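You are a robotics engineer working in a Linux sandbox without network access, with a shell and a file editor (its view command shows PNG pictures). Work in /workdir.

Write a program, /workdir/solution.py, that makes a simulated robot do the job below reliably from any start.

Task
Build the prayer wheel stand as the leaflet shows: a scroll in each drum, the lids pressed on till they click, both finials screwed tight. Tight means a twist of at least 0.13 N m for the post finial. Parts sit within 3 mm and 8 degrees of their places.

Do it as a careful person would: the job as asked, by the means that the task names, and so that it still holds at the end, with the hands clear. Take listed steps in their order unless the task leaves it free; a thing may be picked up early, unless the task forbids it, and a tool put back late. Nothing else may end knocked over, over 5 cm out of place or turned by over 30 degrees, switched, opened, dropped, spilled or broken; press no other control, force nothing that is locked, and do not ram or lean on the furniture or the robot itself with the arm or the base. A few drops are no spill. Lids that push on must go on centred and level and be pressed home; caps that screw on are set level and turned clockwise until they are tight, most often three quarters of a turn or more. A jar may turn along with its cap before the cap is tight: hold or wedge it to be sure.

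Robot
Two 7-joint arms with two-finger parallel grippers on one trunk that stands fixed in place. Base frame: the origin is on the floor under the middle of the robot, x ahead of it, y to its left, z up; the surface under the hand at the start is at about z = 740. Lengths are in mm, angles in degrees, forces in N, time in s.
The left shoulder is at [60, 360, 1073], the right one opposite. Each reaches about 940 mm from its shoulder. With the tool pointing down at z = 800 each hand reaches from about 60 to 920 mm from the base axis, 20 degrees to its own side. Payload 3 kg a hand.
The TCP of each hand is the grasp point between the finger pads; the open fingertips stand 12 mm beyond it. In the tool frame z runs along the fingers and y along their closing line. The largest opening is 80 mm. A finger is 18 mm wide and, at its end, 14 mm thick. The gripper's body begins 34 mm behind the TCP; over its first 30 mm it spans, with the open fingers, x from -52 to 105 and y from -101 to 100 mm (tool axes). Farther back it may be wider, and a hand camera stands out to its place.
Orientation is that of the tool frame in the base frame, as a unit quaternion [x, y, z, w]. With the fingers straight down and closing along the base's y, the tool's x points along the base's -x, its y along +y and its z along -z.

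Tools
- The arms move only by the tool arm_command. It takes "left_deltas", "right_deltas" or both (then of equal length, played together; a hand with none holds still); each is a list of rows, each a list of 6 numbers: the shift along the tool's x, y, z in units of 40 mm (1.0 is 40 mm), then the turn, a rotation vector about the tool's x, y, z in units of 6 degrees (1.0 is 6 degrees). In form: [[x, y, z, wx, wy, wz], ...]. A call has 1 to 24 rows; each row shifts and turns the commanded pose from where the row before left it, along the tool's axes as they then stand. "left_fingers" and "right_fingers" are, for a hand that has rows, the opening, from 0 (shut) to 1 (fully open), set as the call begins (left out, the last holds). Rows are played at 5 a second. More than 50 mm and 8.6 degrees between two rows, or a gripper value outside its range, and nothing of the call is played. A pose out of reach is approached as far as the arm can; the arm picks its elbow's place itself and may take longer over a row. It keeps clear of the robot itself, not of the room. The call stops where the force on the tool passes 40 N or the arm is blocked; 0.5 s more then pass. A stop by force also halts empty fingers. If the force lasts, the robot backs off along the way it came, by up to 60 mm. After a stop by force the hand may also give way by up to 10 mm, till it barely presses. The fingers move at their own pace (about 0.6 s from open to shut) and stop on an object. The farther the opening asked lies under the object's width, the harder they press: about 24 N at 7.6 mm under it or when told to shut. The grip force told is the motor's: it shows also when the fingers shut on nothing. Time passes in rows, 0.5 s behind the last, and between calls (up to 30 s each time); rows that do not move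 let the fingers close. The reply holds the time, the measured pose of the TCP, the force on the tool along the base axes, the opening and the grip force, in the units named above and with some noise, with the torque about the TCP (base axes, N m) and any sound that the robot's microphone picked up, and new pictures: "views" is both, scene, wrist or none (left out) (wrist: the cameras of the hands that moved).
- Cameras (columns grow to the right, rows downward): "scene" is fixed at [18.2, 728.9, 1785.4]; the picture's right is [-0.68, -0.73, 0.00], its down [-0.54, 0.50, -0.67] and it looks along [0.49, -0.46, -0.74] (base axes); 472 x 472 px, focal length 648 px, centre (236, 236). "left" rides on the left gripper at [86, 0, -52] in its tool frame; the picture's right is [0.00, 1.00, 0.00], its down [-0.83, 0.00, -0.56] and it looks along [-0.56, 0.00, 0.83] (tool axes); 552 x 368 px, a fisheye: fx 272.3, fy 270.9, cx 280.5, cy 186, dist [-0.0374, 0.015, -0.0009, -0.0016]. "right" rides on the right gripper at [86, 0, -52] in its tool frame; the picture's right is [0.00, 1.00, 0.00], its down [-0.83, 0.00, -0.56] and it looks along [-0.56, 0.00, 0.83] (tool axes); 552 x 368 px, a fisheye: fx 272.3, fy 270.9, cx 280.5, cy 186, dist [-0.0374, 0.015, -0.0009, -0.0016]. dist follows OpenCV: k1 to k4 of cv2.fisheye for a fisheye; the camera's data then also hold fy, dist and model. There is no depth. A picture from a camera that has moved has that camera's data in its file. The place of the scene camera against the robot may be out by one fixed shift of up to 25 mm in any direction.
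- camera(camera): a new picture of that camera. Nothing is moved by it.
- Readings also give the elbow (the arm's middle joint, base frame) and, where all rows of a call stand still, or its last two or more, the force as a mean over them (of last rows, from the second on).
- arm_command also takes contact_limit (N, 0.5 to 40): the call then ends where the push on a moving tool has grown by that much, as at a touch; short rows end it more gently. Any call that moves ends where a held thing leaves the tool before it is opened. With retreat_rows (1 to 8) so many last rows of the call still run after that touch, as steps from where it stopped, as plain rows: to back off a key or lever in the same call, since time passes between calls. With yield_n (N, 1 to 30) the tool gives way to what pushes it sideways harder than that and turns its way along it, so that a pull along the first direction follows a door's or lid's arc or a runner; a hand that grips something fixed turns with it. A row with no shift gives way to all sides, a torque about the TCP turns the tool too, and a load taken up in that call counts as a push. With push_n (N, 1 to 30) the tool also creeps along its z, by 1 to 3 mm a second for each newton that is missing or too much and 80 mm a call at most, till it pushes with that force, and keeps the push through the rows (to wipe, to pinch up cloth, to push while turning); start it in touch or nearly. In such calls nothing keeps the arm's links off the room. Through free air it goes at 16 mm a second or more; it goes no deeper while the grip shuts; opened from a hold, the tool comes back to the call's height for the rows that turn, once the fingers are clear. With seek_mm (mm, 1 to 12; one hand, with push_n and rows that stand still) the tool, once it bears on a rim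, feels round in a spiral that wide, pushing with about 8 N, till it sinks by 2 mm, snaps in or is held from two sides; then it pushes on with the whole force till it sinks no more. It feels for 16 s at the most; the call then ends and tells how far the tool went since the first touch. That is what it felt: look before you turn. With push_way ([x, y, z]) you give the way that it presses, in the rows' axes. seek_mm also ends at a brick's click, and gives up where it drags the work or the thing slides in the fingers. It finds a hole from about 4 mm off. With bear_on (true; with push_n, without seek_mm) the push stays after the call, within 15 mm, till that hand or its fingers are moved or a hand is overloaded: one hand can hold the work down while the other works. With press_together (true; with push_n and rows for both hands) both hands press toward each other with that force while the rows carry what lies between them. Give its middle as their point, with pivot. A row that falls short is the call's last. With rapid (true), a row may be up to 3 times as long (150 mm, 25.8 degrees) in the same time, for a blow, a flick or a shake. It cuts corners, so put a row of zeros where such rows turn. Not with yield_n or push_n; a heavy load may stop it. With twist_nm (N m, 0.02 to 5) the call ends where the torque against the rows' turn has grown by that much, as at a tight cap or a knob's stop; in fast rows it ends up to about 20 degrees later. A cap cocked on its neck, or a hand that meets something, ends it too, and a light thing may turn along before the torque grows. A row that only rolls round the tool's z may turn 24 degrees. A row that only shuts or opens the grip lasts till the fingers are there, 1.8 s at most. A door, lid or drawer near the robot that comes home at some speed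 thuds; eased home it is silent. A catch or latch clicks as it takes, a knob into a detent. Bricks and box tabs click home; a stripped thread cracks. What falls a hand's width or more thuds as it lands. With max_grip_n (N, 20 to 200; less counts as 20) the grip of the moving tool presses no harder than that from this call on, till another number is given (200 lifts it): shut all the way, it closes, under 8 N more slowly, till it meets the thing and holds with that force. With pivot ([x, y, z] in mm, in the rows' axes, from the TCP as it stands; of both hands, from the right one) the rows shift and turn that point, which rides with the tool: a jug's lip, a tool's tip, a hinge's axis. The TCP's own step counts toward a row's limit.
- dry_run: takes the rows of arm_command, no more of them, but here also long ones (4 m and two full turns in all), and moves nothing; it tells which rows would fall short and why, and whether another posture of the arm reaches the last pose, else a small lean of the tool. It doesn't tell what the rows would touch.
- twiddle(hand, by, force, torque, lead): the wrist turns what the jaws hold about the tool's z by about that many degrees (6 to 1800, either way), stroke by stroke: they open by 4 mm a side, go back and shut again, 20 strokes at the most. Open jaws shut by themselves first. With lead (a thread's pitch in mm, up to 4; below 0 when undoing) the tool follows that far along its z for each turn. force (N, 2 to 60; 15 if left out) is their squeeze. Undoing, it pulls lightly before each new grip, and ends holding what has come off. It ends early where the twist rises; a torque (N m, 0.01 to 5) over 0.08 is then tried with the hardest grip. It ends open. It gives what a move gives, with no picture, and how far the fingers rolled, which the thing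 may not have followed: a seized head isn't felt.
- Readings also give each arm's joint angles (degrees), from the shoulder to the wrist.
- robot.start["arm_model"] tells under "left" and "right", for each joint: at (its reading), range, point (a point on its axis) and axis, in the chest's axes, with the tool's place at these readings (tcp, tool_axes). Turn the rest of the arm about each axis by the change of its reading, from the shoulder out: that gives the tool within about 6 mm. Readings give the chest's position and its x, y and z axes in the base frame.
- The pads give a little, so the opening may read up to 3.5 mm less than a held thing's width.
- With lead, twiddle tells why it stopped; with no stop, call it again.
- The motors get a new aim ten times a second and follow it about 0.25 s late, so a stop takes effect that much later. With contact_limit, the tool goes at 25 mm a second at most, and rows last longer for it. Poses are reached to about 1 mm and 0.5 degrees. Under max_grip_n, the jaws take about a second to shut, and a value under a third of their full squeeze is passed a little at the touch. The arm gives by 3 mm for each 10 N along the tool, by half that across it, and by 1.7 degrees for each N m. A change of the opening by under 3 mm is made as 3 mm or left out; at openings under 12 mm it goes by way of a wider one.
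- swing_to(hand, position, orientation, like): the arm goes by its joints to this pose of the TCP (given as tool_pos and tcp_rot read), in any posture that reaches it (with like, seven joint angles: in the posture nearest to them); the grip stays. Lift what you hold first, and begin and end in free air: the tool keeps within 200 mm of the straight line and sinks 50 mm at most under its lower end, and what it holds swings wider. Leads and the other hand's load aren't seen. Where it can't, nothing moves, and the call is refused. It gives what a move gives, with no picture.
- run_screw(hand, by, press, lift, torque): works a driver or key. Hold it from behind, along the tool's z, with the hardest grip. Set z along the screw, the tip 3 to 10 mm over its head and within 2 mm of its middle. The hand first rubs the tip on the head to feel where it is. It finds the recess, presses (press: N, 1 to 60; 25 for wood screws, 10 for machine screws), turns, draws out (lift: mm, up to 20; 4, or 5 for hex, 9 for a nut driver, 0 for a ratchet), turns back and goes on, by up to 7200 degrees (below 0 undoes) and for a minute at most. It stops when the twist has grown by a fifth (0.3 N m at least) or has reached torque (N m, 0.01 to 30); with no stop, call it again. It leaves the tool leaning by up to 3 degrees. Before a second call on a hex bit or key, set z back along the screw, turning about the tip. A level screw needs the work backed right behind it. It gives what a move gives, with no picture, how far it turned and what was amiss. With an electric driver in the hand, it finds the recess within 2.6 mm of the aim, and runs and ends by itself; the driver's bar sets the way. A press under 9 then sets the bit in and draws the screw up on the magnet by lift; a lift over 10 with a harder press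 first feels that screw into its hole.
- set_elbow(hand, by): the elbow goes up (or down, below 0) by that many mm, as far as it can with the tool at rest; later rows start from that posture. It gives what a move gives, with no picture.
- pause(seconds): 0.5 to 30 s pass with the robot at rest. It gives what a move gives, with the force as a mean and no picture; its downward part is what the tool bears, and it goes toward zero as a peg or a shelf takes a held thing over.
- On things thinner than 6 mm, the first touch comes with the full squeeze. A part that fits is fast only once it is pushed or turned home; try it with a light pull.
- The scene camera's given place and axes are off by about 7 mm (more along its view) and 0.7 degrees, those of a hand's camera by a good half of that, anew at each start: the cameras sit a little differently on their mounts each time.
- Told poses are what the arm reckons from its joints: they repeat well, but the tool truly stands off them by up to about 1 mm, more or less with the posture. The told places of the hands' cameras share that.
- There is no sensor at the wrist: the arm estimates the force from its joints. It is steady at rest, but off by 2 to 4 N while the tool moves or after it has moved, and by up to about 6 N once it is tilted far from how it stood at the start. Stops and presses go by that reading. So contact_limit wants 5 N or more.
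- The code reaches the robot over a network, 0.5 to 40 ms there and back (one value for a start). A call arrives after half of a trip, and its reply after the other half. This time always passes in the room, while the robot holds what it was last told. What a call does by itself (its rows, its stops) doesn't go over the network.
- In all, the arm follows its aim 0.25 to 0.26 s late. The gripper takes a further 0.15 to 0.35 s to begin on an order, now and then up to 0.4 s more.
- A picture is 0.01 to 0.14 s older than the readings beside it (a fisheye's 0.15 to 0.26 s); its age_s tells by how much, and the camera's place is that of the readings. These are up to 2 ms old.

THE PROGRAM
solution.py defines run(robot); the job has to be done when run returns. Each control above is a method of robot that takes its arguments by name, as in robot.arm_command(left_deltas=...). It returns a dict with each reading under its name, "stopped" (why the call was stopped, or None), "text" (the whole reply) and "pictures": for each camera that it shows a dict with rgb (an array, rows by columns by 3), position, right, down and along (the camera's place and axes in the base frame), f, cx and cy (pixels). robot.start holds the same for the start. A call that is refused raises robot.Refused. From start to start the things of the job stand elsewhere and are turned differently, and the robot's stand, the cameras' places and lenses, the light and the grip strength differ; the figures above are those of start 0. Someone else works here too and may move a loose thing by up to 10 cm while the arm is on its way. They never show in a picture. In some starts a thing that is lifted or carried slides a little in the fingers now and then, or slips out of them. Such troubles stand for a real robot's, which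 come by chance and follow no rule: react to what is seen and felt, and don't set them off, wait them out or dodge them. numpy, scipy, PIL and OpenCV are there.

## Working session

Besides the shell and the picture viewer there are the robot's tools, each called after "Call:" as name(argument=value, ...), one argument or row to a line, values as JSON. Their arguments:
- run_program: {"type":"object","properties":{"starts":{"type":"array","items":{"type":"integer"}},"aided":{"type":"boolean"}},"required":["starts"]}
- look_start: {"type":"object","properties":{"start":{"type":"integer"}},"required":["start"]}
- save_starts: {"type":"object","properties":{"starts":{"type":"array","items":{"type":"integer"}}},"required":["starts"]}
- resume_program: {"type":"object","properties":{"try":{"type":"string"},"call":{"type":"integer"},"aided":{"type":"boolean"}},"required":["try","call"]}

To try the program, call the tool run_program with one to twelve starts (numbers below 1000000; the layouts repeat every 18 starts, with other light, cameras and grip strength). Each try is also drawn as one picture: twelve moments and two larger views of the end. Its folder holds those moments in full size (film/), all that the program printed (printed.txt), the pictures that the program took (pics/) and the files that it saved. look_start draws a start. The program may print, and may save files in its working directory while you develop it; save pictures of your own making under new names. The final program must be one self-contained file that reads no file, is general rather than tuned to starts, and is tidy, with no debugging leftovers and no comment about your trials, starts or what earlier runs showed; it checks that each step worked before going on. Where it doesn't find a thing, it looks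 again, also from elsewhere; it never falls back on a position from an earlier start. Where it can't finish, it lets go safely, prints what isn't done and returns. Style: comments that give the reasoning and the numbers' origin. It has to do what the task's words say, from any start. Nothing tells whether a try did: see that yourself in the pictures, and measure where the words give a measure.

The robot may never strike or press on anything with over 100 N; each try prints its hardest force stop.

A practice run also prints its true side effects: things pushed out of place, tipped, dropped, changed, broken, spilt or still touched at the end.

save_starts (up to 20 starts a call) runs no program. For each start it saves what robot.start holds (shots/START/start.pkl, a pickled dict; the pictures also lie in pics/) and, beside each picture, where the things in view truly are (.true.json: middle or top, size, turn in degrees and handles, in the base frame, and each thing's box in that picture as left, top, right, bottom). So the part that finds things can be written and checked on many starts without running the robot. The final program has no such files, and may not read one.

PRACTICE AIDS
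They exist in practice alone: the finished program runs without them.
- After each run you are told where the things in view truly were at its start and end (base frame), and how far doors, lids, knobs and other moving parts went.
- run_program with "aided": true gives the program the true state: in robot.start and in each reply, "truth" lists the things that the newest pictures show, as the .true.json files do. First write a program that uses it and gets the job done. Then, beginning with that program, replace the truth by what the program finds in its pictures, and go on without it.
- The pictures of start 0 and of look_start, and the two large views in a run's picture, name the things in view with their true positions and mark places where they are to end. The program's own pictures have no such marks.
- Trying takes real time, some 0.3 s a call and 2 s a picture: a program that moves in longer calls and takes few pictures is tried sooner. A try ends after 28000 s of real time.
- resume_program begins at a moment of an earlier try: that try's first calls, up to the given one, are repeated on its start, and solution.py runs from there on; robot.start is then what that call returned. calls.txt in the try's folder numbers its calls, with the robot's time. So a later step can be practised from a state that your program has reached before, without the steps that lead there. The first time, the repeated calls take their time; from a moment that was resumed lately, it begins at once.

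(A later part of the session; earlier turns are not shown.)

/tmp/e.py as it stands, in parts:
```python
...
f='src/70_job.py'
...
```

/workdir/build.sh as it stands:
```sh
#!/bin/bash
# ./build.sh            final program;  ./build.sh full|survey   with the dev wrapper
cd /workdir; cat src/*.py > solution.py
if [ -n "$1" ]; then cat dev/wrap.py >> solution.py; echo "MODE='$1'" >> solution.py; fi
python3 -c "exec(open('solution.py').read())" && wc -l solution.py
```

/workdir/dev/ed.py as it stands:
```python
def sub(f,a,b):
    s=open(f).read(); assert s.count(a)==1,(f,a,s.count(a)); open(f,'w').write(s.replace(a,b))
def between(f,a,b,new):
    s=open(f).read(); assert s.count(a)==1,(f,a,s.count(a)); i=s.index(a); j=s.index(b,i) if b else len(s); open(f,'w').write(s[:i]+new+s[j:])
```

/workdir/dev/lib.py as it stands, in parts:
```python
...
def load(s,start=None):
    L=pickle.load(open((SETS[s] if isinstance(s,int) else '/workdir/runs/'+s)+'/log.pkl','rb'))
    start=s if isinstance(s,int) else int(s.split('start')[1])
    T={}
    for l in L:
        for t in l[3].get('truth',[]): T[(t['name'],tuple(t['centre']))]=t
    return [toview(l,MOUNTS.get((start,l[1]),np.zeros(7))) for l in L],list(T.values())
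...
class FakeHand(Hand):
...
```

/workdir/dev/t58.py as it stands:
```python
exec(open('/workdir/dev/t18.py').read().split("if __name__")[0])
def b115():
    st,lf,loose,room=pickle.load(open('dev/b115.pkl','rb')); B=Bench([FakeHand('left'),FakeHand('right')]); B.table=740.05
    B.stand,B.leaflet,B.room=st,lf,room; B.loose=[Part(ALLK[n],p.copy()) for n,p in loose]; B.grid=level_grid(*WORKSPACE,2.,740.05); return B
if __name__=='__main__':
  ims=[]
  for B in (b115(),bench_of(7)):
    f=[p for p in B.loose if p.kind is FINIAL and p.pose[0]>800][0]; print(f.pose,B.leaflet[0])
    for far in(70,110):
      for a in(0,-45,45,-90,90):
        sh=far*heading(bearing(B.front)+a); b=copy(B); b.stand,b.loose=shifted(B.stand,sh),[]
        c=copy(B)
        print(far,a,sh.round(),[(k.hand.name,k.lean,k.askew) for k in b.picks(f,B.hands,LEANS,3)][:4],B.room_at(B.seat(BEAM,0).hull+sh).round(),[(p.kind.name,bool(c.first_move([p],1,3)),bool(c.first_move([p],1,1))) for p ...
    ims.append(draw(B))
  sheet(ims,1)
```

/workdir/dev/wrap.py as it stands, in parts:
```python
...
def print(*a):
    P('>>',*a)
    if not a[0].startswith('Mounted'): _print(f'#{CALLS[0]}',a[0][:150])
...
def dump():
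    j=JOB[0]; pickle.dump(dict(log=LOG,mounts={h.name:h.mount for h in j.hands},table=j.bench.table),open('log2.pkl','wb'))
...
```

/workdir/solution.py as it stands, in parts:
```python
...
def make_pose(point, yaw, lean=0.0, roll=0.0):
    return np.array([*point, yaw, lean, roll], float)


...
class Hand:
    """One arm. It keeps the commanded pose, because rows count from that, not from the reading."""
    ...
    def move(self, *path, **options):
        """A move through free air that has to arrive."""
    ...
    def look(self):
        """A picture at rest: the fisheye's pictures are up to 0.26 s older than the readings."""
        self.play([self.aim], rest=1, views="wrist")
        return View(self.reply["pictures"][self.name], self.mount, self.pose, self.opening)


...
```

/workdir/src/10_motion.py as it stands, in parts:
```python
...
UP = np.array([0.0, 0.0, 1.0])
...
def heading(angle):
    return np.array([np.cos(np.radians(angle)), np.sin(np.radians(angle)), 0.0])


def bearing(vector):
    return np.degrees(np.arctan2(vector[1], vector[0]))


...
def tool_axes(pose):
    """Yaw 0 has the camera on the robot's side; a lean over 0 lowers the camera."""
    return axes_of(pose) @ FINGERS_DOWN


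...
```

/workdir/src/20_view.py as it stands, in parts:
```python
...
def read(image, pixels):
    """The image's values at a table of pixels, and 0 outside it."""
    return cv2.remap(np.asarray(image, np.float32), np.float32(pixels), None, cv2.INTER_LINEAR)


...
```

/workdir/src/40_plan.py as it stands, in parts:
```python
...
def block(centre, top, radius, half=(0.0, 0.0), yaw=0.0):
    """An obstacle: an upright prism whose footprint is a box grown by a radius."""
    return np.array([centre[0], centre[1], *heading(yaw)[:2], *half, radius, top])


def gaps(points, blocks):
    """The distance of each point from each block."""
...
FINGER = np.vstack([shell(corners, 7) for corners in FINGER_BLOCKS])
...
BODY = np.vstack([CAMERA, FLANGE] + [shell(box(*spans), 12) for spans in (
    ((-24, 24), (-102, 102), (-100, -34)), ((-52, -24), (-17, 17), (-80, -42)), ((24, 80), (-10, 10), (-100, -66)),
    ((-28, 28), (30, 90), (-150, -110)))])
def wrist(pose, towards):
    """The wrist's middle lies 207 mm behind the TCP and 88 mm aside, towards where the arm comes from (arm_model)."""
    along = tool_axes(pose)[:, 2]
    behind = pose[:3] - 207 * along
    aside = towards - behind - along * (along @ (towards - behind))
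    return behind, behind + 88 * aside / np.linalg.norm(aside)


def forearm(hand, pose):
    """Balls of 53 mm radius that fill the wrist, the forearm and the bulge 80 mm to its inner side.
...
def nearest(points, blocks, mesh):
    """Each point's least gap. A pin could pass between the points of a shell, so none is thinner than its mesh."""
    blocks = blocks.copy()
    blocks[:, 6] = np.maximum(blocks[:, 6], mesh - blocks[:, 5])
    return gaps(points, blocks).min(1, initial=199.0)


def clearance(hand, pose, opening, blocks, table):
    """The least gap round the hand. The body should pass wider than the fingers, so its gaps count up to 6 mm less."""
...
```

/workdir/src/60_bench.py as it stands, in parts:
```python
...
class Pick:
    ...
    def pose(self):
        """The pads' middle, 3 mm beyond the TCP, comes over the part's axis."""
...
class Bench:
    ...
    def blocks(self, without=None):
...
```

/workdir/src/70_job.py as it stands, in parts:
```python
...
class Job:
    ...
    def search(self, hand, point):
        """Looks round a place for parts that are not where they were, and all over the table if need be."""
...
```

View /workdir/dev/m.png

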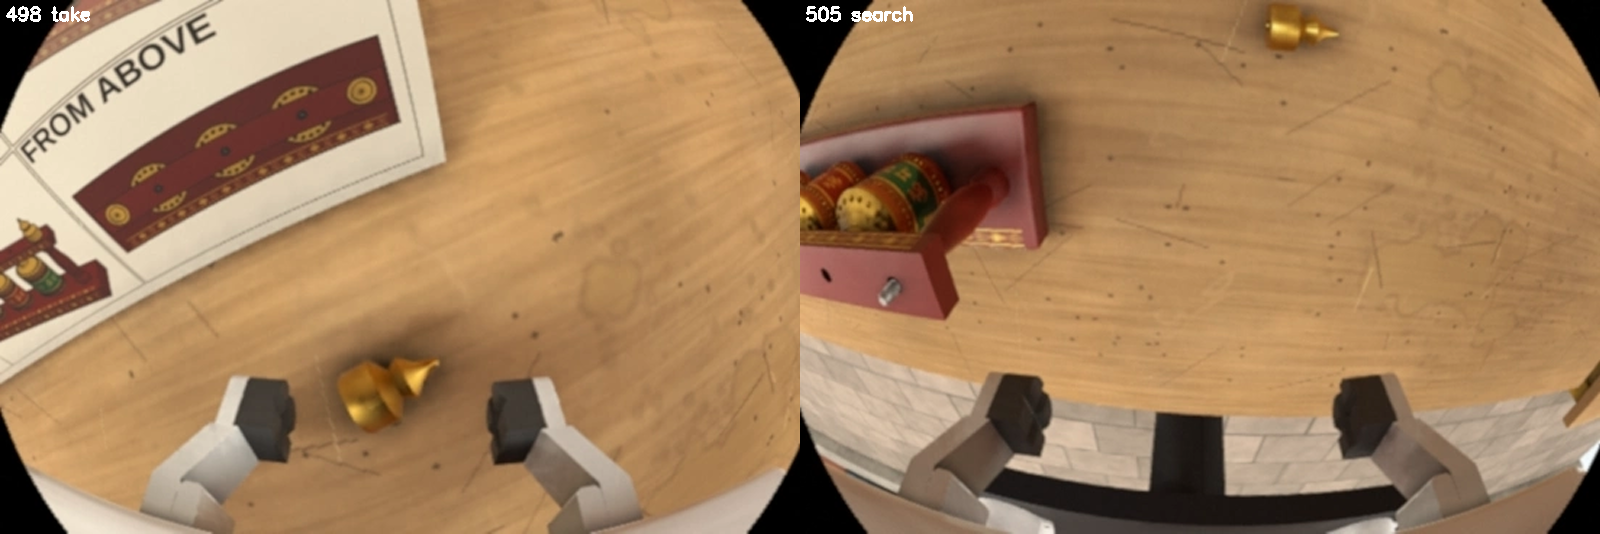

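```bash
cd /workdir && cp solution.py bak/solution_036.py && cat src/[0-8]*.py > solution.py && cat >> solution.py <<'EOF'

def run(robot):
    import pickle
    print(robot.start['text'][:1500])
    h=Hand(robot,'left'); r=Hand(robot,'right'); out=[]
    out.append((dict(robot.start),robot.camera(camera='scene')['pictures']))
    r.move(make_pose((700,-330,900),90,30)); v=r.look(); out.append((r.reply,r.reply['pictures']))
    r.move(make_pose((560,-250,880),60,30)); v=r.look(); out.append((r.reply,r.reply['pictures']))
    pickle.dump(out,open('probe.pkl','wb'))
EOF
sed -n 493,503p runs/036_start79/calls.txt
```

```text
493 1106.3 s arm_command
494 1117.3 s arm_command
495 1119.3 s arm_command
496 1120.1 s arm_command
497 1121.5 s arm_command
498 1122.5 s arm_command
499 1123.3 s arm_command
500 1125.8 s arm_command
501 1127.7 s arm_command
502 1128.9 s arm_command
503 1129.6 s arm_command
```

Call:
resume_program(
  try="036_start79",
  call=500,
  aided=true,
)

```text
start 79: the program ran to its end; ended at 1134 s after 5 calls; force stops 1, the hardest at 40 N; side effects: pw beam is still touched; picture: runs/037_start79/film.png
truly, at the start (base frame, mm): shell bearing ring middle [568.0, 146.0, 744.0], turned 24.0 degrees; blue prayer drum middle [852.0, 343.0, 765.0], turned 128.0 degrees; mantra scroll middle [706.0, 441.0, 760.0], turned 19.0 degrees; shell bearing ring middle [811.0, -200.0, 744.0], turned 91.0 degrees; red prayer drum middle [703.0, 309.0, 765.0], turned -92.0 degrees; mantra scroll middle [793.0, 485.0, 760.0], turned -125.0 degrees; shell bearing ring middle [864.0, -207.0, 744.0], turned 47.0 degrees; green prayer drum middle [583.0, 324.0, 765.0], turned 46.0 degrees; mantra scroll middle [839.0, 255.0, 760.0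], turned 85.0 degrees; top beam middle [643.0, 97.0, 747.0], turned 97.0 degrees; drum lid middle [580.0, -217.0, 753.0], turned -155.0 degrees; drum lid middle [569.0, -121.0, 753.0], turned 130.0 degrees; drum lid middle [744.0, -183.0, 753.0], turned -16.0 degrees; post finial middle [851.0, 3.0, 753.0], turned -73.0 degrees; post finial middle [607.0, -328.0, 753.0], turned -149.0 degrees; wheel stand base middle [750.0, 100.0, 805.0], turned -90.0 degrees
truly, at the end (base frame, mm): shell bearing ring middle [749.0, 362.0, 766.0], turned 1.0 degrees; blue prayer drum middle [749.0, 362.0, 796.0], turned -170.0 degrees; mantra scroll middle [752.0, 291.0, 795.0], turned -39.0 degrees; shell bearing ring middle [754.0, 218.0, 766.0], turned -151.0 degrees; red prayer drum middle [752.0, 290.0, 796.0], turned -146.0 degrees; mantra scroll middle [749.0, 361.0, 795.0], turned -138.0 degrees; shell bearing ring middle [751.0, 290.0, 766.0], turned -60.0 degrees; green prayer drum middle [754.0, 218.0, 796.0], turned 4.0 degrees; mantra scroll middle [754.0, 218.0, 795.0], turned 93.0 degrees; top beam middle [751.0, 290.0, 853.0], turned 92.0 degrees; drum lid middle [749.0, 362.0, 829.0], turned -20.0 degrees; drum lid middle [752.0, 290.0, 829.0], turned 123.0 degrees; drum lid middle [754.0, 218.0, 829.0], turned -32.0 degrees; post finial middle [851.0, 3.0, 753.0], turned -73.0 degrees; post finial middle [746.0, 415.0, 878.0], turned 143.0 degrees; leaflet middle [1025.0, 155.0, 873.0], turned -91.0 degrees
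time: 1125.8
left_tool_pos: [855.4, 3.5, 777.8]
left_tcp_rot: [0.915, -0.197, 0.344, 0.072]
left_force: [-0.7, 0.6, 1.1]
left_ft_torque: [0.0, 0.15, 0.08]
left_opening: 52.9
left_grip_force: 0.1
left_joint angles: [9.4, 80.7, 24.2, 50.2, -52.8, 14.2, -151.9]
left_elbow: [374.1, 274.0, 1050.0]
right_tool_pos: [600.1, -600.1, 980.1]
right_tcp_rot: [0.0, 1.0, -0.001, 0.0]
right_force: [0.2, 0.4, 0.6]
right_ft_torque: [-0.07, 0.08, -0.04]
right_opening: 35.5
right_grip_force: 0.2
right_joint angles: [-23.1, 13.0, -0.9, 115.6, 0.1, 51.3, -24.0]
right_elbow: [199.0, -421.1, 1361.9]
left joints allow a turn about the tool's z of: [60.0, -330.0]
the left wrist leant on something, up to 45 N
chest position: [-0.1, -0.1, 1072.9]
chest axes: [[1.0, 0.0, 0.0002], [0.0, 1.0, 0.0001], [-0.0002, -0.0001, 1.0]]
hardest press of base, trunk or arm so far: 45 N
stops so far: 2, the hardest at 40 N
stopped in row 10 (left hand): the arm was blocked (hand on something outside); the commanded pose is now the measured one
```

```bash
cd /workdir && ./build.sh; ls runs/037_start79 runs/037_start79/pics; python3 - <<'EOF'
import cv2,glob,numpy as np
fs=sorted(glob.glob('/workdir/runs/037_start79/pics/*.png')); print(fs)
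ims=[cv2.imread(f) for f in fs if not f.split('/')[-1].startswith('000')][-3:]
ims=[cv2.resize(i,None,fx=560/i.shape[0],fy=560/i.shape[0],interpolation=cv2.INTER_CUBIC) for i in ims]
cv2.imwrite('/workdir/dev/m.png',np.hstack(ims))
EOF
```

```text
1538 solution.py
runs/037_start79:
calls.txt
film
film.png
pics
printed.txt
probe.pkl
solution.py

runs/037_start79/pics:
556_scene.json
556_scene.png
558_right.json
558_right.png
560_right.json
560_right.png
['/workdir/runs/037_start79/pics/556_scene.png', '/workdir/runs/037_start79/pics/558_right.png', '/workdir/runs/037_start79/pics/560_right.png']
```

View /workdir/dev/m.png

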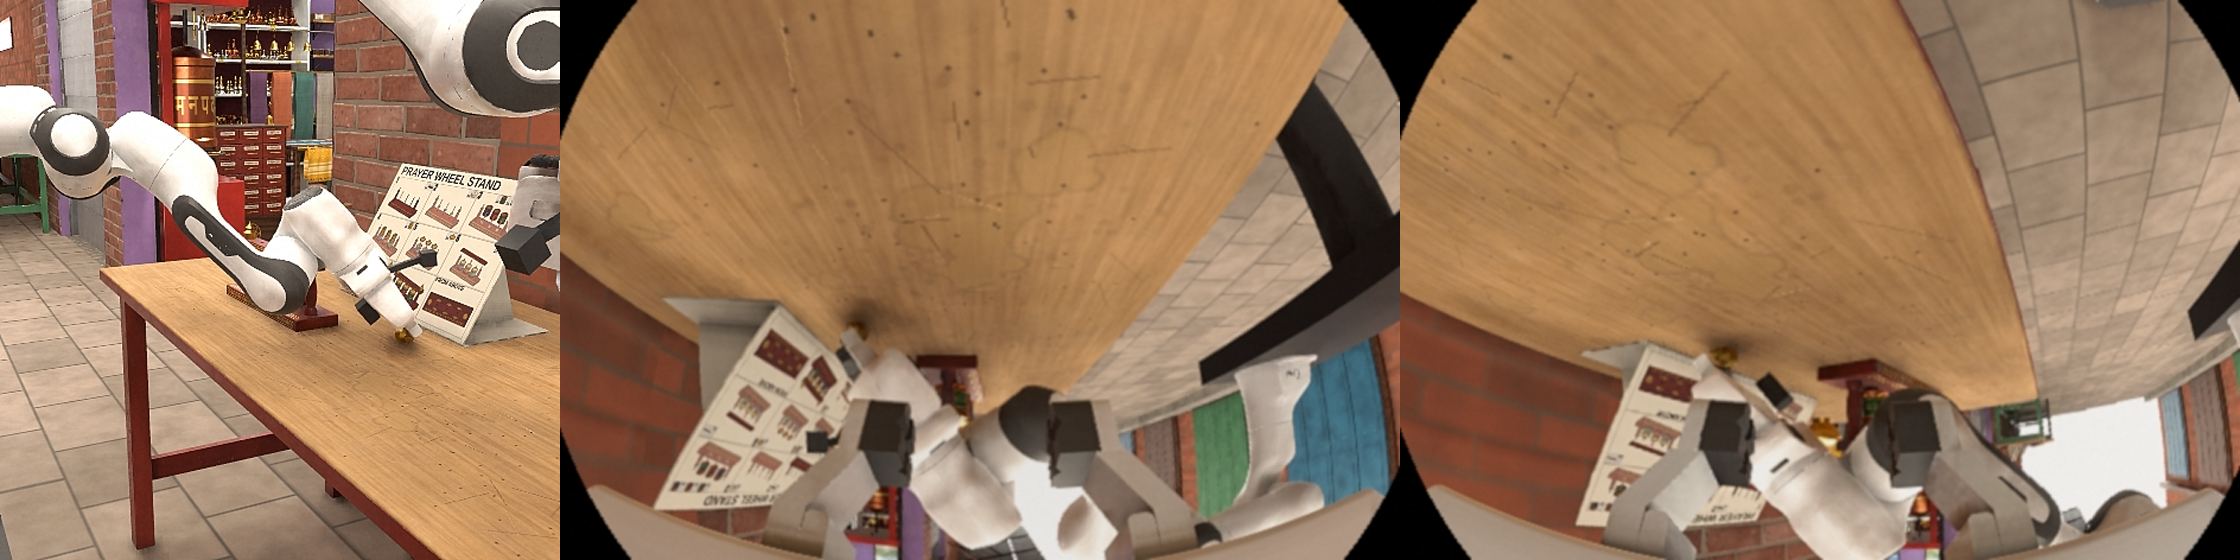

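```bash
cd /workdir && ls shots | head -3; cat > dev/t62.py <<'EOF'
exec(open('/workdir/dev/lib.py').read())
S=pickle.load(open('/workdir/shots/0/start.pkl','rb')); M=S['arm_model']
print({k:(v if k!='joints' else v[:1]) for k,v in M['left'].items()})
def fk(side,j):
    m=M[side]; J=m['joints']; P=np.array([x['point'] for x in J]+[m['tcp']],float); A=np.array([x['axis'] for x in J],float)
    for i in range(7):
        R=Rotation.from_rotvec(A[i]/np.linalg.norm(A[i])*(j[i]-J[i]['at']),degrees=True).as_matrix()
        P[i+1:]=P[i]+(P[i+1:]-P[i])@R.T; A[i+1:]=A[i+1:]@R.T
    return P+[0,0,1073],A
if __name__=='__main__':
    P,A=fk('left',[9.4,80.7,24.2,50.2,-52.8,14.2,-151.9]); print(P.round(),A.round(2))
    h=FakeHand('left'); pose=make_pose((855.4,3.5,777.9),-204.3,-40)
    for r in(0,150,300,450,900): print(r,[x.round() for x in wrist(pose,h.shoulder+r*UP)])
    bl=block((751,290),860,0,(147,16),92)[None]
    for t in(-80,-40,-20,0,20,40): print(t,gaps((P[5]+t*A[5])[None],bl))
    c=np.array([751,290,860])-147*heading(92)+16*heading(182); print(c,(c-P[5])@A[5],np.linalg.norm(np.cross(c-P[5],A[5])),(c-pose[:3])@tool_axes(pose))
    c=c-32*heading(182); print(c,(c-pose[:3])@tool_axes(pose))
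EOF
python3 dev/t62.py
```

```text
0
1
10
{'at': [13.12, -11.52, 5.18, 132.0, 1.19, 59.54, 17.52], 'range': [[-164.0, 164.0], [-99.0, 99.0], [-164.0, 164.0], [6.0, 174.0], [-164.0, 164.0], [-33.0, 179.0], [-209.0, 119.0]], 'point': [[60.0, 360.0, 0.0], [60.0, 360.0, 0.0], [-1.5, 374.3, 309.6], [75.3, 348.8, 326.0], [430.0, 234.6, 202.1], [430.0, 234.6, 202.1], [513.8, 208.0, 95.0]], 'axis': [[0.0, 0.0, -1.0], [0.227, 0.9739, 0.0], [0.1945, -0.0453, -0.9799], [0.3122, 0.9498, 0.018], [-0.8212, 0.2603, 0.5079], [0.3022, 0.9532, 0.0002], [0.001, -0.0005, 1.0]], 'slides': [False, False, False, False, False, False, False], 'tcp': [513.7, 208.1, -5.0], 'tool_axes': [[-1.0, 0.0012, 0.001], [0.0012, 1.0, 0.0005], [-0.001, 0.0005, -1.0]]}Traceback (most recent call last):
  File "/workdir/dev/t62.py", line 11, in <module>
    P,A=fk('left',[9.4,80.7,24.2,50.2,-52.8,14.2,-151.9]); print(P.round(),A.round(2))
        ~~^^^^^^^^^^^^^^^^^^^^^^^^^^^^^^^^^^^^^^^^^^^^^^^
  File "/workdir/dev/t62.py", line 5, in fk
    m=M[side]; J=m['joints']; P=np.array([x['point'] for x in J]+[m['tcp']],float); A=np.array([x['axis'] for x in J],float)
                 ~^^^^^^^^^^
KeyError: 'joints'
```

```bash
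cd /workdir && python3 - <<'EOF'
s=open('dev/t62.py').read()
s=s.replace("print({k:(v if k!='joints' else v[:1]) for k,v in M['left'].items()})\n","")
s=s.replace("J=m['joints']; P=np.array([x['point'] for x in J]+[m['tcp']],float); A=np.array([x['axis'] for x in J],float)","P=np.array(m['point']+[m['tcp']],float); A=np.array(m['axis'],float)").replace("J[i]['at']","m['at'][i]")
open('dev/t62.py','w').write(s)
EOF
python3 dev/t62.py
```

```text
[[  60.  360. 1073.]
 [  60.  360. 1073.]
 [ 368.  309. 1124.]
 [ 374.  274. 1050.]
 [ 694.  120.  882.]
 [ 694.  120.  882.]
 [ 795.   29.  852.]
 [ 855.    3.  777.]] [[ 0.    0.   -1.  ]
 [ 0.16  0.99  0.  ]
 [-0.97  0.16 -0.16]
 [ 0.21  0.89 -0.4 ]
 [-0.68  0.43  0.59]
 [ 0.69  0.66  0.31]
 [-0.6   0.27  0.75]]
0 [array([734.,  58., 936.]), array([673.,  86., 880.])]
150 [array([734.,  58., 936.]), array([672.,  85., 880.])]
300 [array([734.,  58., 936.]), array([672.,  85., 880.])]
450 [array([734.,  58., 936.]), array([672.,  85., 880.])]
900 [array([734.,  58., 936.]), array([795.,  29., 993.])]
-80 [[125.67]]
-40 [[88.59]]
-20 [[71.21]]
0 [[55.62]]
20 [[43.76]]
40 [[38.93]]
[740.14 142.53 860.  ] 39.45046343481227 39.19732226070897 [ -71.53  -79.28 -167.19]
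[772.12 143.65 860.  ] [ -49.55  -93.46 -148.75]
```

```bash
cd /workdir && cat > dev/t63.py <<'EOF'
exec(open('/workdir/dev/t62.py').read().rsplit("if __name__",1)[0])
import re
rows=[]
for f in sorted(glob.glob('runs/0*/trace.txt')):
    hand=None
    for line in open(f):
        if m:=re.search(r' take .*\] (left|right) \[',line): hand=m[1]
        if (m:=re.search(r'taken op.* j \[(.*)\]',line)) and hand:
            j=list(map(float,m[1].split())); P,A=fk(hand,j); rows.append((hand,j,P,A))
def middles(h,tcp,along,sides):
    behind=tcp-207*along; lat=heading(bearing(tcp-h.shoulder)+90)
    for rise,s in sides:
        a=h.shoulder+rise*UP+s*lat-behind; a-=along*(along@a); yield behind+88*a/np.linalg.norm(a)
old=[(r,0) for r in(0,150,300,450,900)]
for name,sides in(('old',old),('120',old+[(0,120),(0,-120)]),('200',old+[(0,200),(0,-200)]),('250',old+[(0,250),(0,-250)]),('150/300',old+[(0,s) for s in(150,-150,300,-300)])):
    e=np.array([(min(np.linalg.norm(m-P[5]) for m in middles(FakeHand(h),P[7],-A[6],sides)),P[5][2],j[2]) for h,j,P,A in rows])
    low=e[e[:,1]<935]; print(name,len(e),len(low),np.percentile(low[:,0],[50,75,90,100]).round(),sorted(low[:,0].round())[-8:])
print(sorted(low[:,2]))
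EOF
python3 dev/t63.py | sed 's/np.float64//g'
```

```text
old 748 42 [244. 414. 414. 416.] [(414.0), (414.0), (414.0), (414.0), (414.0), (415.0), (415.0), (416.0)]
120 748 42 [234. 414. 414. 415.] [(414.0), (414.0), (414.0), (414.0), (414.0), (414.0), (414.0), (415.0)]
200 748 42 [227. 414. 414. 414.] [(414.0), (414.0), (414.0), (414.0), (414.0), (414.0), (414.0), (414.0)]
250 748 42 [222. 414. 414. 414.] [(414.0), (414.0), (414.0), (414.0), (414.0), (414.0), (414.0), (414.0)]
150/300 748 42 [218. 414. 414. 414.] [(414.0), (414.0), (414.0), (414.0), (414.0), (414.0), (414.0), (414.0)]
[(-58.0), (-34.0), (-31.0), (-25.0), (-20.0), (-18.0), (-17.0), (-15.0), (-14.0), (-12.0), (-11.0), (-10.0), (-5.0), (-1.0), (5.0), (6.0), (13.0), (14.0), (15.0), (16.0), (16.0), (17.0), (17.0), (22.0), (22.0), (22.0), (25.0), (26.0), (26.0), (26.0), (27.0), (28.0), (30.0), (31.0), (32.0), (35.0), (41.0), (45.0), (45.0), (46.0), (47.0), (47.0)]
```

```bash
cd /workdir && sed -i "s/P\[7\],-A\[6\],sides/P[7],-A[6]*np.sign(A[6][2]),sides/" dev/t63.py && python3 dev/t63.py | sed 's/np.float64//g' | head -5
```

```text
old 748 42 [ 6. 20. 34. 74.] [(29.0), (32.0), (34.0), (35.0), (43.0), (47.0), (73.0), (74.0)]
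120 748 42 [ 3. 12. 20. 54.] [(15.0), (16.0), (18.0), (20.0), (21.0), (22.0), (46.0), (54.0)]
200 748 42 [ 3. 10. 16. 40.] [(12.0), (12.0), (15.0), (16.0), (16.0), (18.0), (25.0), (40.0)]
250 748 42 [ 4. 10. 17. 31.] [(14.0), (14.0), (16.0), (18.0), (20.0), (24.0), (27.0), (31.0)]
150/300 748 42 [ 3.  6. 10. 22.] [(9.0), (9.0), (10.0), (10.0), (11.0), (16.0), (18.0), (22.0)]
```

```bash
cd /workdir && cp -r src bak/src_036 && cp dev/a.txt dev/a_old.txt && cp dev/b.txt dev/b_old.txt && python3 - <<'EOF'
import sys; sys.path.insert(0,'dev')
from ed import *
f='src/40_plan.py'
between(f,"def forearm(hand, pose):","        line = middle",'''def forearm(hand, pose, offsets):
    """Balls of 53 mm radius that fill the wrist, the forearm and the bulge 80 mm to its inner side.

    The arm picks its elbow's place itself, so it is taken to come from each of these offsets from the shoulder."""
    for offset in offsets:
        behind, middle = wrist(pose, hand.shoulder + offset)
''')
between(f,"def clearance(",None,'''def clearance(hand, pose, opening, blocks, table):
    """The least gap round the hand. The body should pass wider than the fingers, so its gaps count up to 6 mm less."""
    def room(points, radius):
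        wide = np.minimum(nearest(points, near, 8.5), points[:, 2] - table + 12).min() - radius
        return max(wide - 6, wide / 6)

    near, axes = blocks[gaps(pose[None, :3], blocks)[0] < 330], tool_axes(pose)
    fingers = np.vstack([(FINGER + [0, width / 2, 0]) * [1, side, 1]
                         for width in np.atleast_1d(opening) for side in (1, -1)])
    # The elbow may be low or high. Now and then it swings aside; a pose that this would spoil is a last resort.
    upright, aside = (room(np.array([*forearm(hand, pose, np.outer(*elbows))]), 53) for elbows in (
        ((0, 150, 300, 450, 900), UP), ((-300, -150, 150, 300), heading(bearing(pose[:3] - hand.shoulder) + 90))))
    return min(nearest(pose[:3] + fingers @ axes.T, near, 4).min(), room(pose[:3] + BODY @ axes.T, 0),
               upright, max(aside, 2))
''')
EOF
./build.sh; (OMP_NUM_THREADS=1 python3 dev/mc.py "[115]+list(range(18))+[7,115]" 1 0 0 > dev/a.txt 2>&1 &) ; OMP_NUM_THREADS=1 timeout 570 python3 dev/mc.py "[115]+list(range(18))+[7,115]" 1 0 3 > dev/b.txt 2>&1; cut -c1-260 dev/b.txt
```

```text
1543 solution.py
115 3  SHIFT[ -0. 150.](8s) red drum>[660. 560.] 27.9s/71s rin:{scr}L[4]>(750,20)L rin:R>(650,-90)L rin:R-20>(800,-90)R-10>(680,-80)L blu:L-10>(780,630)L lid:R>(640,-140)L bea:L-10>(680,0)L fin:R+30>(680,-20)L fin:R-40~70[5]>(780,-30)L+30>(720,0)L
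0 3   4.4s/28s bea:L-10>(600,380)L fin:L+30[3]>(570,220)L fin:R>(700,-100)R+30>(710,-100)R
1 3   1.5s/26s rin:L[5] rin:R>(630,-70)L scr:L-10>(810,480)L scr:L-30>(760,500)L lid:L[4] lid:L-10[5]>(730,-10)L bea:L-20>(600,480)L fin:R+30>(700,-20)L fin:L+30>(600,20)L
2 3   2.9s/27s rin:R>(660,-90)L scr:L[5] lid:R[4]>(610,-170)L bea:L-10>(550,480)L fin:L+30>(580,10)L fin:L>(720,10)L+30>(710,0)L
3 3   5.4s/28s rin:{fin}L~45[4]>(560,-130){bea}L>(490,30)R rin:R+10>(780,-210)R fin:L+30>(550,-130)L fin:L~65[6]>(580,-190)R+30>(580,-190)L
4 3   1.5s/24s rin:L[3] rin:R-10>(650,20)L rin:R-30>(650,20)L lid:L[5] bea:L-30>(650,430)L fin:R+30>(650,-30)L fin:R>(780,-90)R+20>(690,-50)L
5 3   2.3s/33s rin:R-10>(590,0)L lid:R>(570,-30)L fin:L+30>(620,-60)L fin:L~45[3]>(670,0)L+30>(660,0)L
6 3   1.3s/22s lid:R+10>(690,-110)R bea:L[4] fin:R-50>(620,-100)L fin:R+30>(550,-70)L
7 3  SHIFT[  0. 150.](14s) red drum>[650. 370.] 36.2s/70s rin:{scr}L-10>(750,20){fin}R-40~70[3]>(810,-80)L rin:R>(650,-90)L rin:R-20>(840,-160)R-10>(650,-90)L blu:L-10>(700,570)L lid:R>(640,-140)L bea:L-10>(680,0)L fin:R+30>(690,10)L fin:L+30[5]>(740,10)L
8 3   1.6s/21s rin:{scr}L-40[3]>(760,640)L rin:R>(640,-20)L lid:R>(600,-190)L fin:R+30>(650,-70)L fin:R+30[5]>(690,-50)L
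9 3   6.1s/35s rin:R+20>(680,-90)L rin:R>(650,-90)L rin:{gre}L>(770,470)L[6] bea:L+10>(550,480)L fin:L+30>(550,-70)L fin:L~55>(640,0)L+30>(630,0)L
10 3   0.5s/20s lid:L[5] bea:L-10>(550,280)L fin:R+30>(550,-180)L fin:R+30>(570,-190)L
11 3   3.0s/46s bea:L-10[3]>(730,440)L fin:L+30>(590,-70)L fin:L+20~75>(550,180)L+30>(550,180)L
12 3   1.0s/17s rin:R>(640,30)L bea:L-10>(550,480)L fin:R+30>(550,10)L fin:L+30>(650,0)L
13 3   7.3s/32s rin:{fin}L~70[5]>(650,370)L rin:R-10>(670,-90)L rin:R>(670,-90)L blu:L-10>(700,490)L scr:L-10>(800,500)L lid:R-30[4]>(630,-130)L bea:L-10>(640,70)L fin:L+20>(710,0)L fin:L+30>(650,480)L
14 3   1.7s/18s rin:R>(550,-130)L bea:L-10>(590,-140)L fin:R+30>(590,-150)L fin:L+30>(550,-130)L
15 3   0.9s/19s rin:R>(690,40)L lid:R>(620,-160)L bea:L-10>(550,480)L fin:R+30>(630,-150)L fin:L+30>(600,0)L
```

```bash
cd /workdir && sleep 100; grep -a -c "" dev/a.txt; grep -a -E "FAIL|LOOP|Error|\[[012]\]|SHIFT" dev/a.txt | cut -c1-300; (OMP_NUM_THREADS=1 python3 dev/mc.py "range(18)" 4 1 100 > dev/c.txt 2>&1;  OMP_NUM_THREADS=1 python3 dev/mc.py "range(18)" 2 0 10 >> dev/c.txt 2>&1 ) & OMP_NUM_THREADS=1 python3 dev/mc.py "range(18)" 2 1 200 > dev/d.txt 2>&1; OMP_NUM_THREADS=1 python3 dev/mc.py "range(18)" 4 0 20 >> dev/d.txt 2>&1; wait
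```

```text
19
115 0  SHIFT[  0. 150.](18s) red drum>[650. 370.] 3.4s/30s rin:{scr}L[4]>(660,290){fin}R-40~75[4]>(770,-20)L rin:R>(720,40)L rin:R-20>(720,40)L blu:L-10>(700,570)L lid:R>(640,-140)L bea:L-10>(640,30)L fin:R+30>(660,-110)L fin:L+30>(710,0)L
7 0  SHIFT[  0. 150.](15s) red drum>[660. 560.] 28.1s/66s rin:{scr}L-10>(750,20){fin}R-40~70[4]>(730,-60)L rin:R>(650,-90)L rin:R-20>(840,-130)R-10[4]>(650,-90)L blu:L-10>(780,620)L lid:R>(630,-130)L bea:L-10>(690,20)L fin:R+30>(650,10)L fin:R+30>(710,-20)L
Still running in the background as job /tmp/bash_jobs.1000/a6cd1bcd68fa (pid 6147).
```

```bash
sleep 575; cd /workdir; wc -l dev/c.txt dev/d.txt | head -2
```

```text
   47 dev/c.txt
   46 dev/d.txt
```

```bash
sleep 575
```

```text
(no output)
```

```bash
sleep 575; cd /workdir; wc -l dev/c.txt dev/d.txt | head -2;  grep -a -h -E "FAIL|LOOP|Error|\[[012]\]" dev/c.txt dev/d.txt | cut -c1-330
```

```text
   83 dev/c.txt
   83 dev/d.txt
```

```bash
cd /workdir; for i in $(seq 50); do pgrep -f dev/mc.py >/dev/null || break; [ -f /tmp/bash_jobs.1000/a6cd1bcd68fa/rc ] && break; sleep 10; done; wc -l dev/c.txt dev/d.txt | head -2;  grep -a -h -E "FAIL|LOOP|Error|\[[012]\]" dev/c.txt dev/d.txt | cut -c1-330; ./build.sh; awk 'length>120' solution.py; python3 -m pyflakes solution.py 2>/dev/null; md5sum solution.py
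```

```text
  108 dev/c.txt
  108 dev/d.txt
1543 solution.py
e81f0c3e858922ef3a597d69ee2d34e9  solution.py
```

```bash
cd /workdir; cp -r src bak/src_038
```

```text
(no output)
```

Call:
run_program(
  starts=[120,121,122,123,124,133],
)

```text
start 120: the program ran to its end; ended at 1513 s after 608 calls; force stops 0; side effects: none; picture: runs/038_start120/film.png
truly, at the start (base frame, mm): shell bearing ring middle [578.0, -58.0, 744.0], turned 16.0 degrees; blue prayer drum middle [722.0, 564.0, 765.0], turned -155.0 degrees; mantra scroll middle [825.0, 444.0, 760.0], turned 114.0 degrees; shell bearing ring middle [744.0, -190.0, 744.0], turned -44.0 degrees; red prayer drum middle [518.0, 480.0, 765.0], turned 95.0 degrees; mantra scroll middle [744.0, 269.0, 760.0], turned -97.0 degrees; shell bearing ring middle [557.0, 30.0, 744.0], turned 114.0 degrees; green prayer drum middle [457.0, 222.0, 765.0], turned 140.0 degrees; mantra scroll middle [808.0, 535.0, 760.0], turned 64.0 degrees; top beam middle [534.0, 214.0, 747.0], turned -88.0 degrees; drum lid middle [460.0, 110.0, 753.0], turned 16.0 degrees; drum lid middle [742.0, 21.0, 753.0], turned 92.0 degrees; drum lid middle [481.0, -165.0, 753.0], turned 50.0 degrees; post finial middle [642.0, -64.0, 753.0], turned 156.0 degrees; post finial middle [579.0, -119.0, 753.0], turned -110.0 degrees; wheel stand base middle [650.0, 250.0, 805.0], turned -90.0 degrees
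truly, at the end (base frame, mm): blue prayer drum middle [646.0, 324.0, 796.0], turned 135.0 degrees; red prayer drum middle [648.0, 252.0, 796.0], turned 31.0 degrees; green prayer drum middle [648.0, 180.0, 796.0], turned 107.0 degrees; top beam middle [648.0, 252.0, 853.0], turned -90.0 degrees; drum lid middle [648.0, 180.0, 829.0], turned -5.0 degrees; drum lid middle [648.0, 252.0, 829.0], turned 34.0 degrees; drum lid middle [646.0, 324.0, 829.0], turned 69.0 degrees; post finial middle [646.0, 377.0, 878.0], turned -163.0 degrees; post finial middle [647.0, 127.0, 878.0], turned -47.0 degrees; wheel stand base middle [647.0, 252.0, 805.0], turned -90.0 degrees
Mounted the ring.
Mounted the ring.
Mounted the ring.
Mounted the blue drum.
Trouble with the red drum: the left hand was stopped: stopped in row 3 (left hand): the held thing left the tool; the commanded pose is now the measured one.
Mounted the red drum.
Mounted the green drum.
Mounted the scroll.
Mounted the scroll.
Mounted the scroll.
Trouble with the lid: the left hand was stopped: stopped in row 3 (left hand): the held thing left the tool; the commanded pose is now the measured one.
Trouble with the lid: the left hand was stopped: stopped in row 3 (left hand): the held thing left the tool; the commanded pose is now the measured one.
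Mounted the lid.
Mounted the lid.
Mounted the lid.
Mounted the beam.
Mounted the finial.
Trouble with the finial: the left hand was stopped: stopped in row 3 (left hand): the held thing left the tool; the commanded pose is now the measured one.
Mounted the finial.
The stand is built.

start 121: the program ran to its end; ended at 1408 s after 583 calls; force stops 0; side effects: none; picture: runs/038_start121/film.png
truly, at the start (base frame, mm): shell bearing ring middle [565.0, 295.0, 744.0], turned -66.0 degrees; blue prayer drum middle [814.0, 640.0, 765.0], turned -30.0 degrees; mantra scroll middle [866.0, 418.0, 760.0], turned 112.0 degrees; shell bearing ring middle [802.0, -201.0, 744.0], turned -125.0 degrees; red prayer drum middle [713.0, 630.0, 765.0], turned 6.0 degrees; mantra scroll middle [578.0, 703.0, 760.0], turned 165.0 degrees; shell bearing ring middle [846.0, -211.0, 744.0], turned 70.0 degrees; green prayer drum middle [586.0, 515.0, 765.0], turned -179.0 degrees; mantra scroll middle [792.0, 536.0, 760.0], turned 42.0 degrees; top beam middle [635.0, 125.0, 747.0], turned 91.0 degrees; drum lid middle [868.0, -52.0, 753.0], turned -76.0 degrees; drum lid middle [570.0, -216.0, 753.0], turned -108.0 degrees; drum lid middle [582.0, -73.0, 753.0], turned 95.0 degrees; post finial middle [837.0, 323.0, 753.0], turned 128.0 degrees; post finial middle [706.0, 11.0, 753.0], turned 38.0 degrees
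truly, at the end (base frame, mm): blue prayer drum middle [750.0, 324.0, 796.0], turned 30.0 degrees; red prayer drum middle [751.0, 251.0, 796.0], turned -70.0 degrees; green prayer drum middle [751.0, 179.0, 796.0], turned 115.0 degrees; top beam middle [750.0, 251.0, 853.0], turned 90.0 degrees; drum lid middle [751.0, 179.0, 829.0], turned 132.0 degrees; drum lid middle [750.0, 324.0, 829.0], turned 23.0 degrees; drum lid middle [751.0, 251.0, 829.0], turned 83.0 degrees; post finial middle [750.0, 126.0, 878.0], turned -23.0 degrees; post finial middle [750.0, 376.0, 878.0], turned -165.0 degrees
Mounted the ring.
Trouble with the ring: the right hand was stopped: stopped in row 11 (right hand): the held thing left the tool; the commanded pose is now the measured one.
Mounted the ring.
Mounted the ring.
Mounted the blue drum.
Mounted the red drum.
Mounted the green drum.
Mounted the scroll.
Trouble with the scroll: the left hand was stopped: stopped in row 6 (left hand): the held thing left the tool; the commanded pose is now the measured one.
Mounted the scroll.
Mounted the scroll.
Mounted the lid.
Mounted the lid.
Mounted the lid.
Mounted the beam.
Mounted the finial.
Mounted the finial.
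The stand is built.

start 122: the program ran to its end; ended at 1327 s after 526 calls; force stops 0; side effects: none; picture: runs/038_start122/film.png
truly, at the start (base frame, mm): shell bearing ring middle [740.0, -112.0, 744.0], turned 78.0 degrees; blue prayer drum middle [513.0, 596.0, 765.0], turned 35.0 degrees; mantra scroll middle [642.0, 341.0, 760.0], turned 126.0 degrees; shell bearing ring middle [698.0, -228.0, 744.0], turned 111.0 degrees; red prayer drum middle [639.0, 526.0, 765.0], turned -27.0 degrees; mantra scroll middle [478.0, 270.0, 760.0], turned 175.0 degrees; shell bearing ring middle [715.0, -162.0, 744.0], turned -12.0 degrees; green prayer drum middle [766.0, 106.0, 765.0], turned 169.0 degrees; mantra scroll middle [788.0, 501.0, 760.0], turned -136.0 degrees; top beam middle [564.0, 57.0, 747.0], turned 92.0 degrees; drum lid middle [609.0, -166.0, 753.0], turned 67.0 degrees; drum lid middle [484.0, -102.0, 753.0], turned 154.0 degrees; drum lid middle [560.0, -385.0, 753.0], turned -156.0 degrees; post finial middle [490.0, -251.0, 753.0], turned 173.0 degrees; post finial middle [648.0, -242.0, 753.0], turned -93.0 degrees; wheel stand base middle [650.0, 100.0, 805.0], turned -90.0 degrees
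truly, at the end (base frame, mm): blue prayer drum middle [647.0, 171.0, 796.0], turned -44.0 degrees; red prayer drum middle [647.0, 100.0, 796.0], turned -95.0 degrees; green prayer drum middle [647.0, 28.0, 796.0], turned 82.0 degrees; top beam middle [647.0, 100.0, 853.0], turned -90.0 degrees; drum lid middle [647.0, 171.0, 829.0], turned 67.0 degrees; drum lid middle [647.0, 28.0, 829.0], turned 67.0 degrees; drum lid middle [647.0, 100.0, 829.0], turned -110.0 degrees; post finial middle [647.0, -26.0, 878.0], turned -131.0 degrees; post finial middle [647.0, 224.0, 878.0], turned -45.0 degrees; wheel stand base middle [647.0, 99.0, 805.0], turned -90.0 degrees
Mounted the ring.
Mounted the ring.
Mounted the ring.
Mounted the blue drum.
Mounted the red drum.
Mounted the green drum.
Mounted the scroll.
Mounted the scroll.
Mounted the scroll.
Trouble with the lid: the left hand was stopped: stopped in row 7 (left hand): the held thing left the tool; the commanded pose is now the measured one.
Mounted the lid.
Mounted the lid.
Trouble with the lid: the lid has slipped out.
Mounted the lid.
Mounted the beam.
Mounted the finial.
Mounted the finial.
The stand is built.

start 123: the program ran to its end; ended at 1092 s after 422 calls; force stops 0; side effects: none; picture: runs/038_start123/film.png
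truly, at the start (base frame, mm): shell bearing ring middle [442.0, 104.0, 744.0], turned -17.0 degrees; blue prayer drum middle [630.0, 608.0, 765.0], turned 71.0 degrees; mantra scroll middle [742.0, 213.0, 760.0], turned -150.0 degrees; shell bearing ring middle [757.0, -58.0, 744.0], turned 82.0 degrees; red prayer drum middle [659.0, 455.0, 765.0], turned -179.0 degrees; mantra scroll middle [521.0, 481.0, 760.0], turned -178.0 degrees; shell bearing ring middle [541.0, -44.0, 744.0], turned 74.0 degrees; green prayer drum middle [759.0, 669.0, 765.0], turned 75.0 degrees; mantra scroll middle [516.0, 579.0, 760.0], turned -10.0 degrees; top beam middle [514.0, 260.0, 747.0], turned 80.0 degrees; drum lid middle [677.0, -50.0, 753.0], turned -112.0 degrees; drum lid middle [580.0, -111.0, 753.0], turned 167.0 degrees; drum lid middle [743.0, -196.0, 753.0], turned -178.0 degrees; post finial middle [596.0, -26.0, 753.0], turned 163.0 degrees; post finial middle [815.0, -86.0, 753.0], turned -106.0 degrees; wheel stand base middle [650.0, 250.0, 805.0], turned -90.0 degrees
truly, at the end (base frame, mm): blue prayer drum middle [648.0, 322.0, 796.0], turned -3.0 degrees; red prayer drum middle [649.0, 251.0, 796.0], turned 142.0 degrees; green prayer drum middle [649.0, 178.0, 796.0], turned 1.0 degrees; top beam middle [649.0, 251.0, 853.0], turned 91.0 degrees; drum lid middle [649.0, 251.0, 829.0], turned -125.0 degrees; drum lid middle [648.0, 322.0, 829.0], turned 157.0 degrees; drum lid middle [649.0, 178.0, 829.0], turned 177.0 degrees; post finial middle [647.0, 376.0, 878.0], turned -113.0 degrees; post finial middle [649.0, 126.0, 878.0], turned -106.0 degrees; wheel stand base middle [648.0, 251.0, 805.0], turned -90.0 degrees
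Mounted the ring.
Mounted the ring.
Mounted the ring.
Mounted the blue drum.
Mounted the red drum.
Mounted the green drum.
Mounted the scroll.
Mounted the scroll.
Mounted the scroll.
Mounted the lid.
Mounted the lid.
Mounted the lid.
Mounted the beam.
Mounted the finial.
Mounted the finial.
The stand is built.

start 124: the program ran to its end; ended at 1206 s after 469 calls; force stops 0; side effects: none; picture: runs/038_start124/film.png
truly, at the start (base frame, mm): shell bearing ring middle [557.0, -44.0, 744.0], turned 36.0 degrees; blue prayer drum middle [778.0, 524.0, 765.0], turned 135.0 degrees; mantra scroll middle [817.0, 307.0, 760.0], turned 95.0 degrees; shell bearing ring middle [577.0, -181.0, 744.0], turned -135.0 degrees; red prayer drum middle [699.0, 432.0, 765.0], turned 158.0 degrees; mantra scroll middle [478.0, 340.0, 760.0], turned -92.0 degrees; shell bearing ring middle [463.0, -221.0, 744.0], turned 131.0 degrees; green prayer drum middle [577.0, 475.0, 765.0], turned -113.0 degrees; mantra scroll middle [715.0, 324.0, 760.0], turned 8.0 degrees; top beam middle [524.0, 134.0, 747.0], turned -94.0 degrees; drum lid middle [425.0, -3.0, 753.0], turned -162.0 degrees; drum lid middle [570.0, -110.0, 753.0], turned -6.0 degrees; drum lid middle [650.0, -225.0, 753.0], turned 154.0 degrees; post finial middle [781.0, 167.0, 753.0], turned -87.0 degrees; post finial middle [746.0, -93.0, 753.0], turned 89.0 degrees; wheel stand base middle [650.0, 100.0, 805.0], turned -90.0 degrees
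truly, at the end (base frame, mm): blue prayer drum middle [648.0, 173.0, 796.0], turned 69.0 degrees; red prayer drum middle [648.0, 101.0, 796.0], turned 105.0 degrees; green prayer drum middle [648.0, 28.0, 796.0], turned -173.0 degrees; top beam middle [647.0, 101.0, 853.0], turned -89.0 degrees; drum lid middle [648.0, 28.0, 829.0], turned -159.0 degrees; drum lid middle [648.0, 173.0, 829.0], turned -14.0 degrees; drum lid middle [648.0, 101.0, 829.0], turned -169.0 degrees; post finial middle [648.0, -24.0, 878.0], turned -178.0 degrees; post finial middle [647.0, 226.0, 878.0], turned -119.0 degrees; wheel stand base middle [648.0, 101.0, 805.0], turned -90.0 degrees
Mounted the ring.
Mounted the ring.
Mounted the ring.
Mounted the blue drum.
Mounted the red drum.
Mounted the green drum.
Mounted the scroll.
Mounted the scroll.
Mounted the scroll.
Mounted the lid.
Mounted the lid.
Mounted the lid.
Mounted the beam.
Mounted the finial.
Mounted the finial.
The stand is built.

start 133: the program ran to its end; ended at 1531 s after 627 calls; force stops 0; side effects: none; picture: runs/038_start133/film.png
truly, at the start (base frame, mm): shell bearing ring middle [568.0, 145.0, 744.0], turned 24.0 degrees; blue prayer drum middle [852.0, 343.0, 765.0], turned 128.0 degrees; mantra scroll middle [706.0, 441.0, 760.0], turned 19.0 degrees; shell bearing ring middle [811.0, -200.0, 744.0], turned 91.0 degrees; red prayer drum middle [703.0, 309.0, 765.0], turned -92.0 degrees; mantra scroll middle [793.0, 485.0, 760.0], turned -125.0 degrees; shell bearing ring middle [863.0, -208.0, 744.0], turned 47.0 degrees; green prayer drum middle [583.0, 324.0, 765.0], turned 46.0 degrees; mantra scroll middle [839.0, 255.0, 760.0], turned 85.0 degrees; top beam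 middle [643.0, 97.0, 747.0], turned 97.0 degrees; drum lid middle [580.0, -217.0, 753.0], turned -155.0 degrees; drum lid middle [569.0, -121.0, 753.0], turned 130.0 degrees; drum lid middle [744.0, -183.0, 753.0], turned -16.0 degrees; post finial middle [851.0, 3.0, 753.0], turned -73.0 degrees; post finial middle [607.0, -328.0, 753.0], turned -149.0 degrees; wheel stand base middle [750.0, 100.0, 805.0], turned -90.0 degrees
truly, at the end (base frame, mm): blue prayer drum middle [753.0, 321.0, 796.0], turned 172.0 degrees; red prayer drum middle [752.0, 247.0, 796.0], turned -148.0 degrees; green prayer drum middle [753.0, 176.0, 796.0], turned 1.0 degrees; top beam middle [752.0, 249.0, 853.0], turned 90.0 degrees; drum lid middle [752.0, 247.0, 829.0], turned -25.0 degrees; drum lid middle [753.0, 321.0, 829.0], turned 120.0 degrees; drum lid middle [753.0, 176.0, 829.0], turned -23.0 degrees; post finial middle [752.0, 373.0, 878.0], turned 154.0 degrees; post finial middle [752.0, 123.0, 878.0], turned 155.0 degrees; wheel stand base middle [752.0, 248.0, 805.0], turned -90.0 degrees
Mounted the ring.
Mounted the ring.
Mounted the ring.
Mounted the blue drum.
Mounted the red drum.
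Mounted the green drum.
Trouble with the scroll: the left hand was stopped: stopped in row 3 (left hand): the held thing left the tool; the commanded pose is now the measured one.
Mounted the scroll.
Mounted the scroll.
Mounted the scroll.
Mounted the lid.
Mounted the lid.
Mounted the lid.
Mounted the beam.
Mounted the finial.
Mounted the finial.
The stand is built.
```

```bash
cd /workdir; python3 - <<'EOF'
import cv2,numpy as np
cv2.imwrite('dev/m.png',np.vstack([cv2.imread(f'runs/038_start{s}/film.png')[600:] for s in (120,133)]))
EOF
```

```text
(no output)
```

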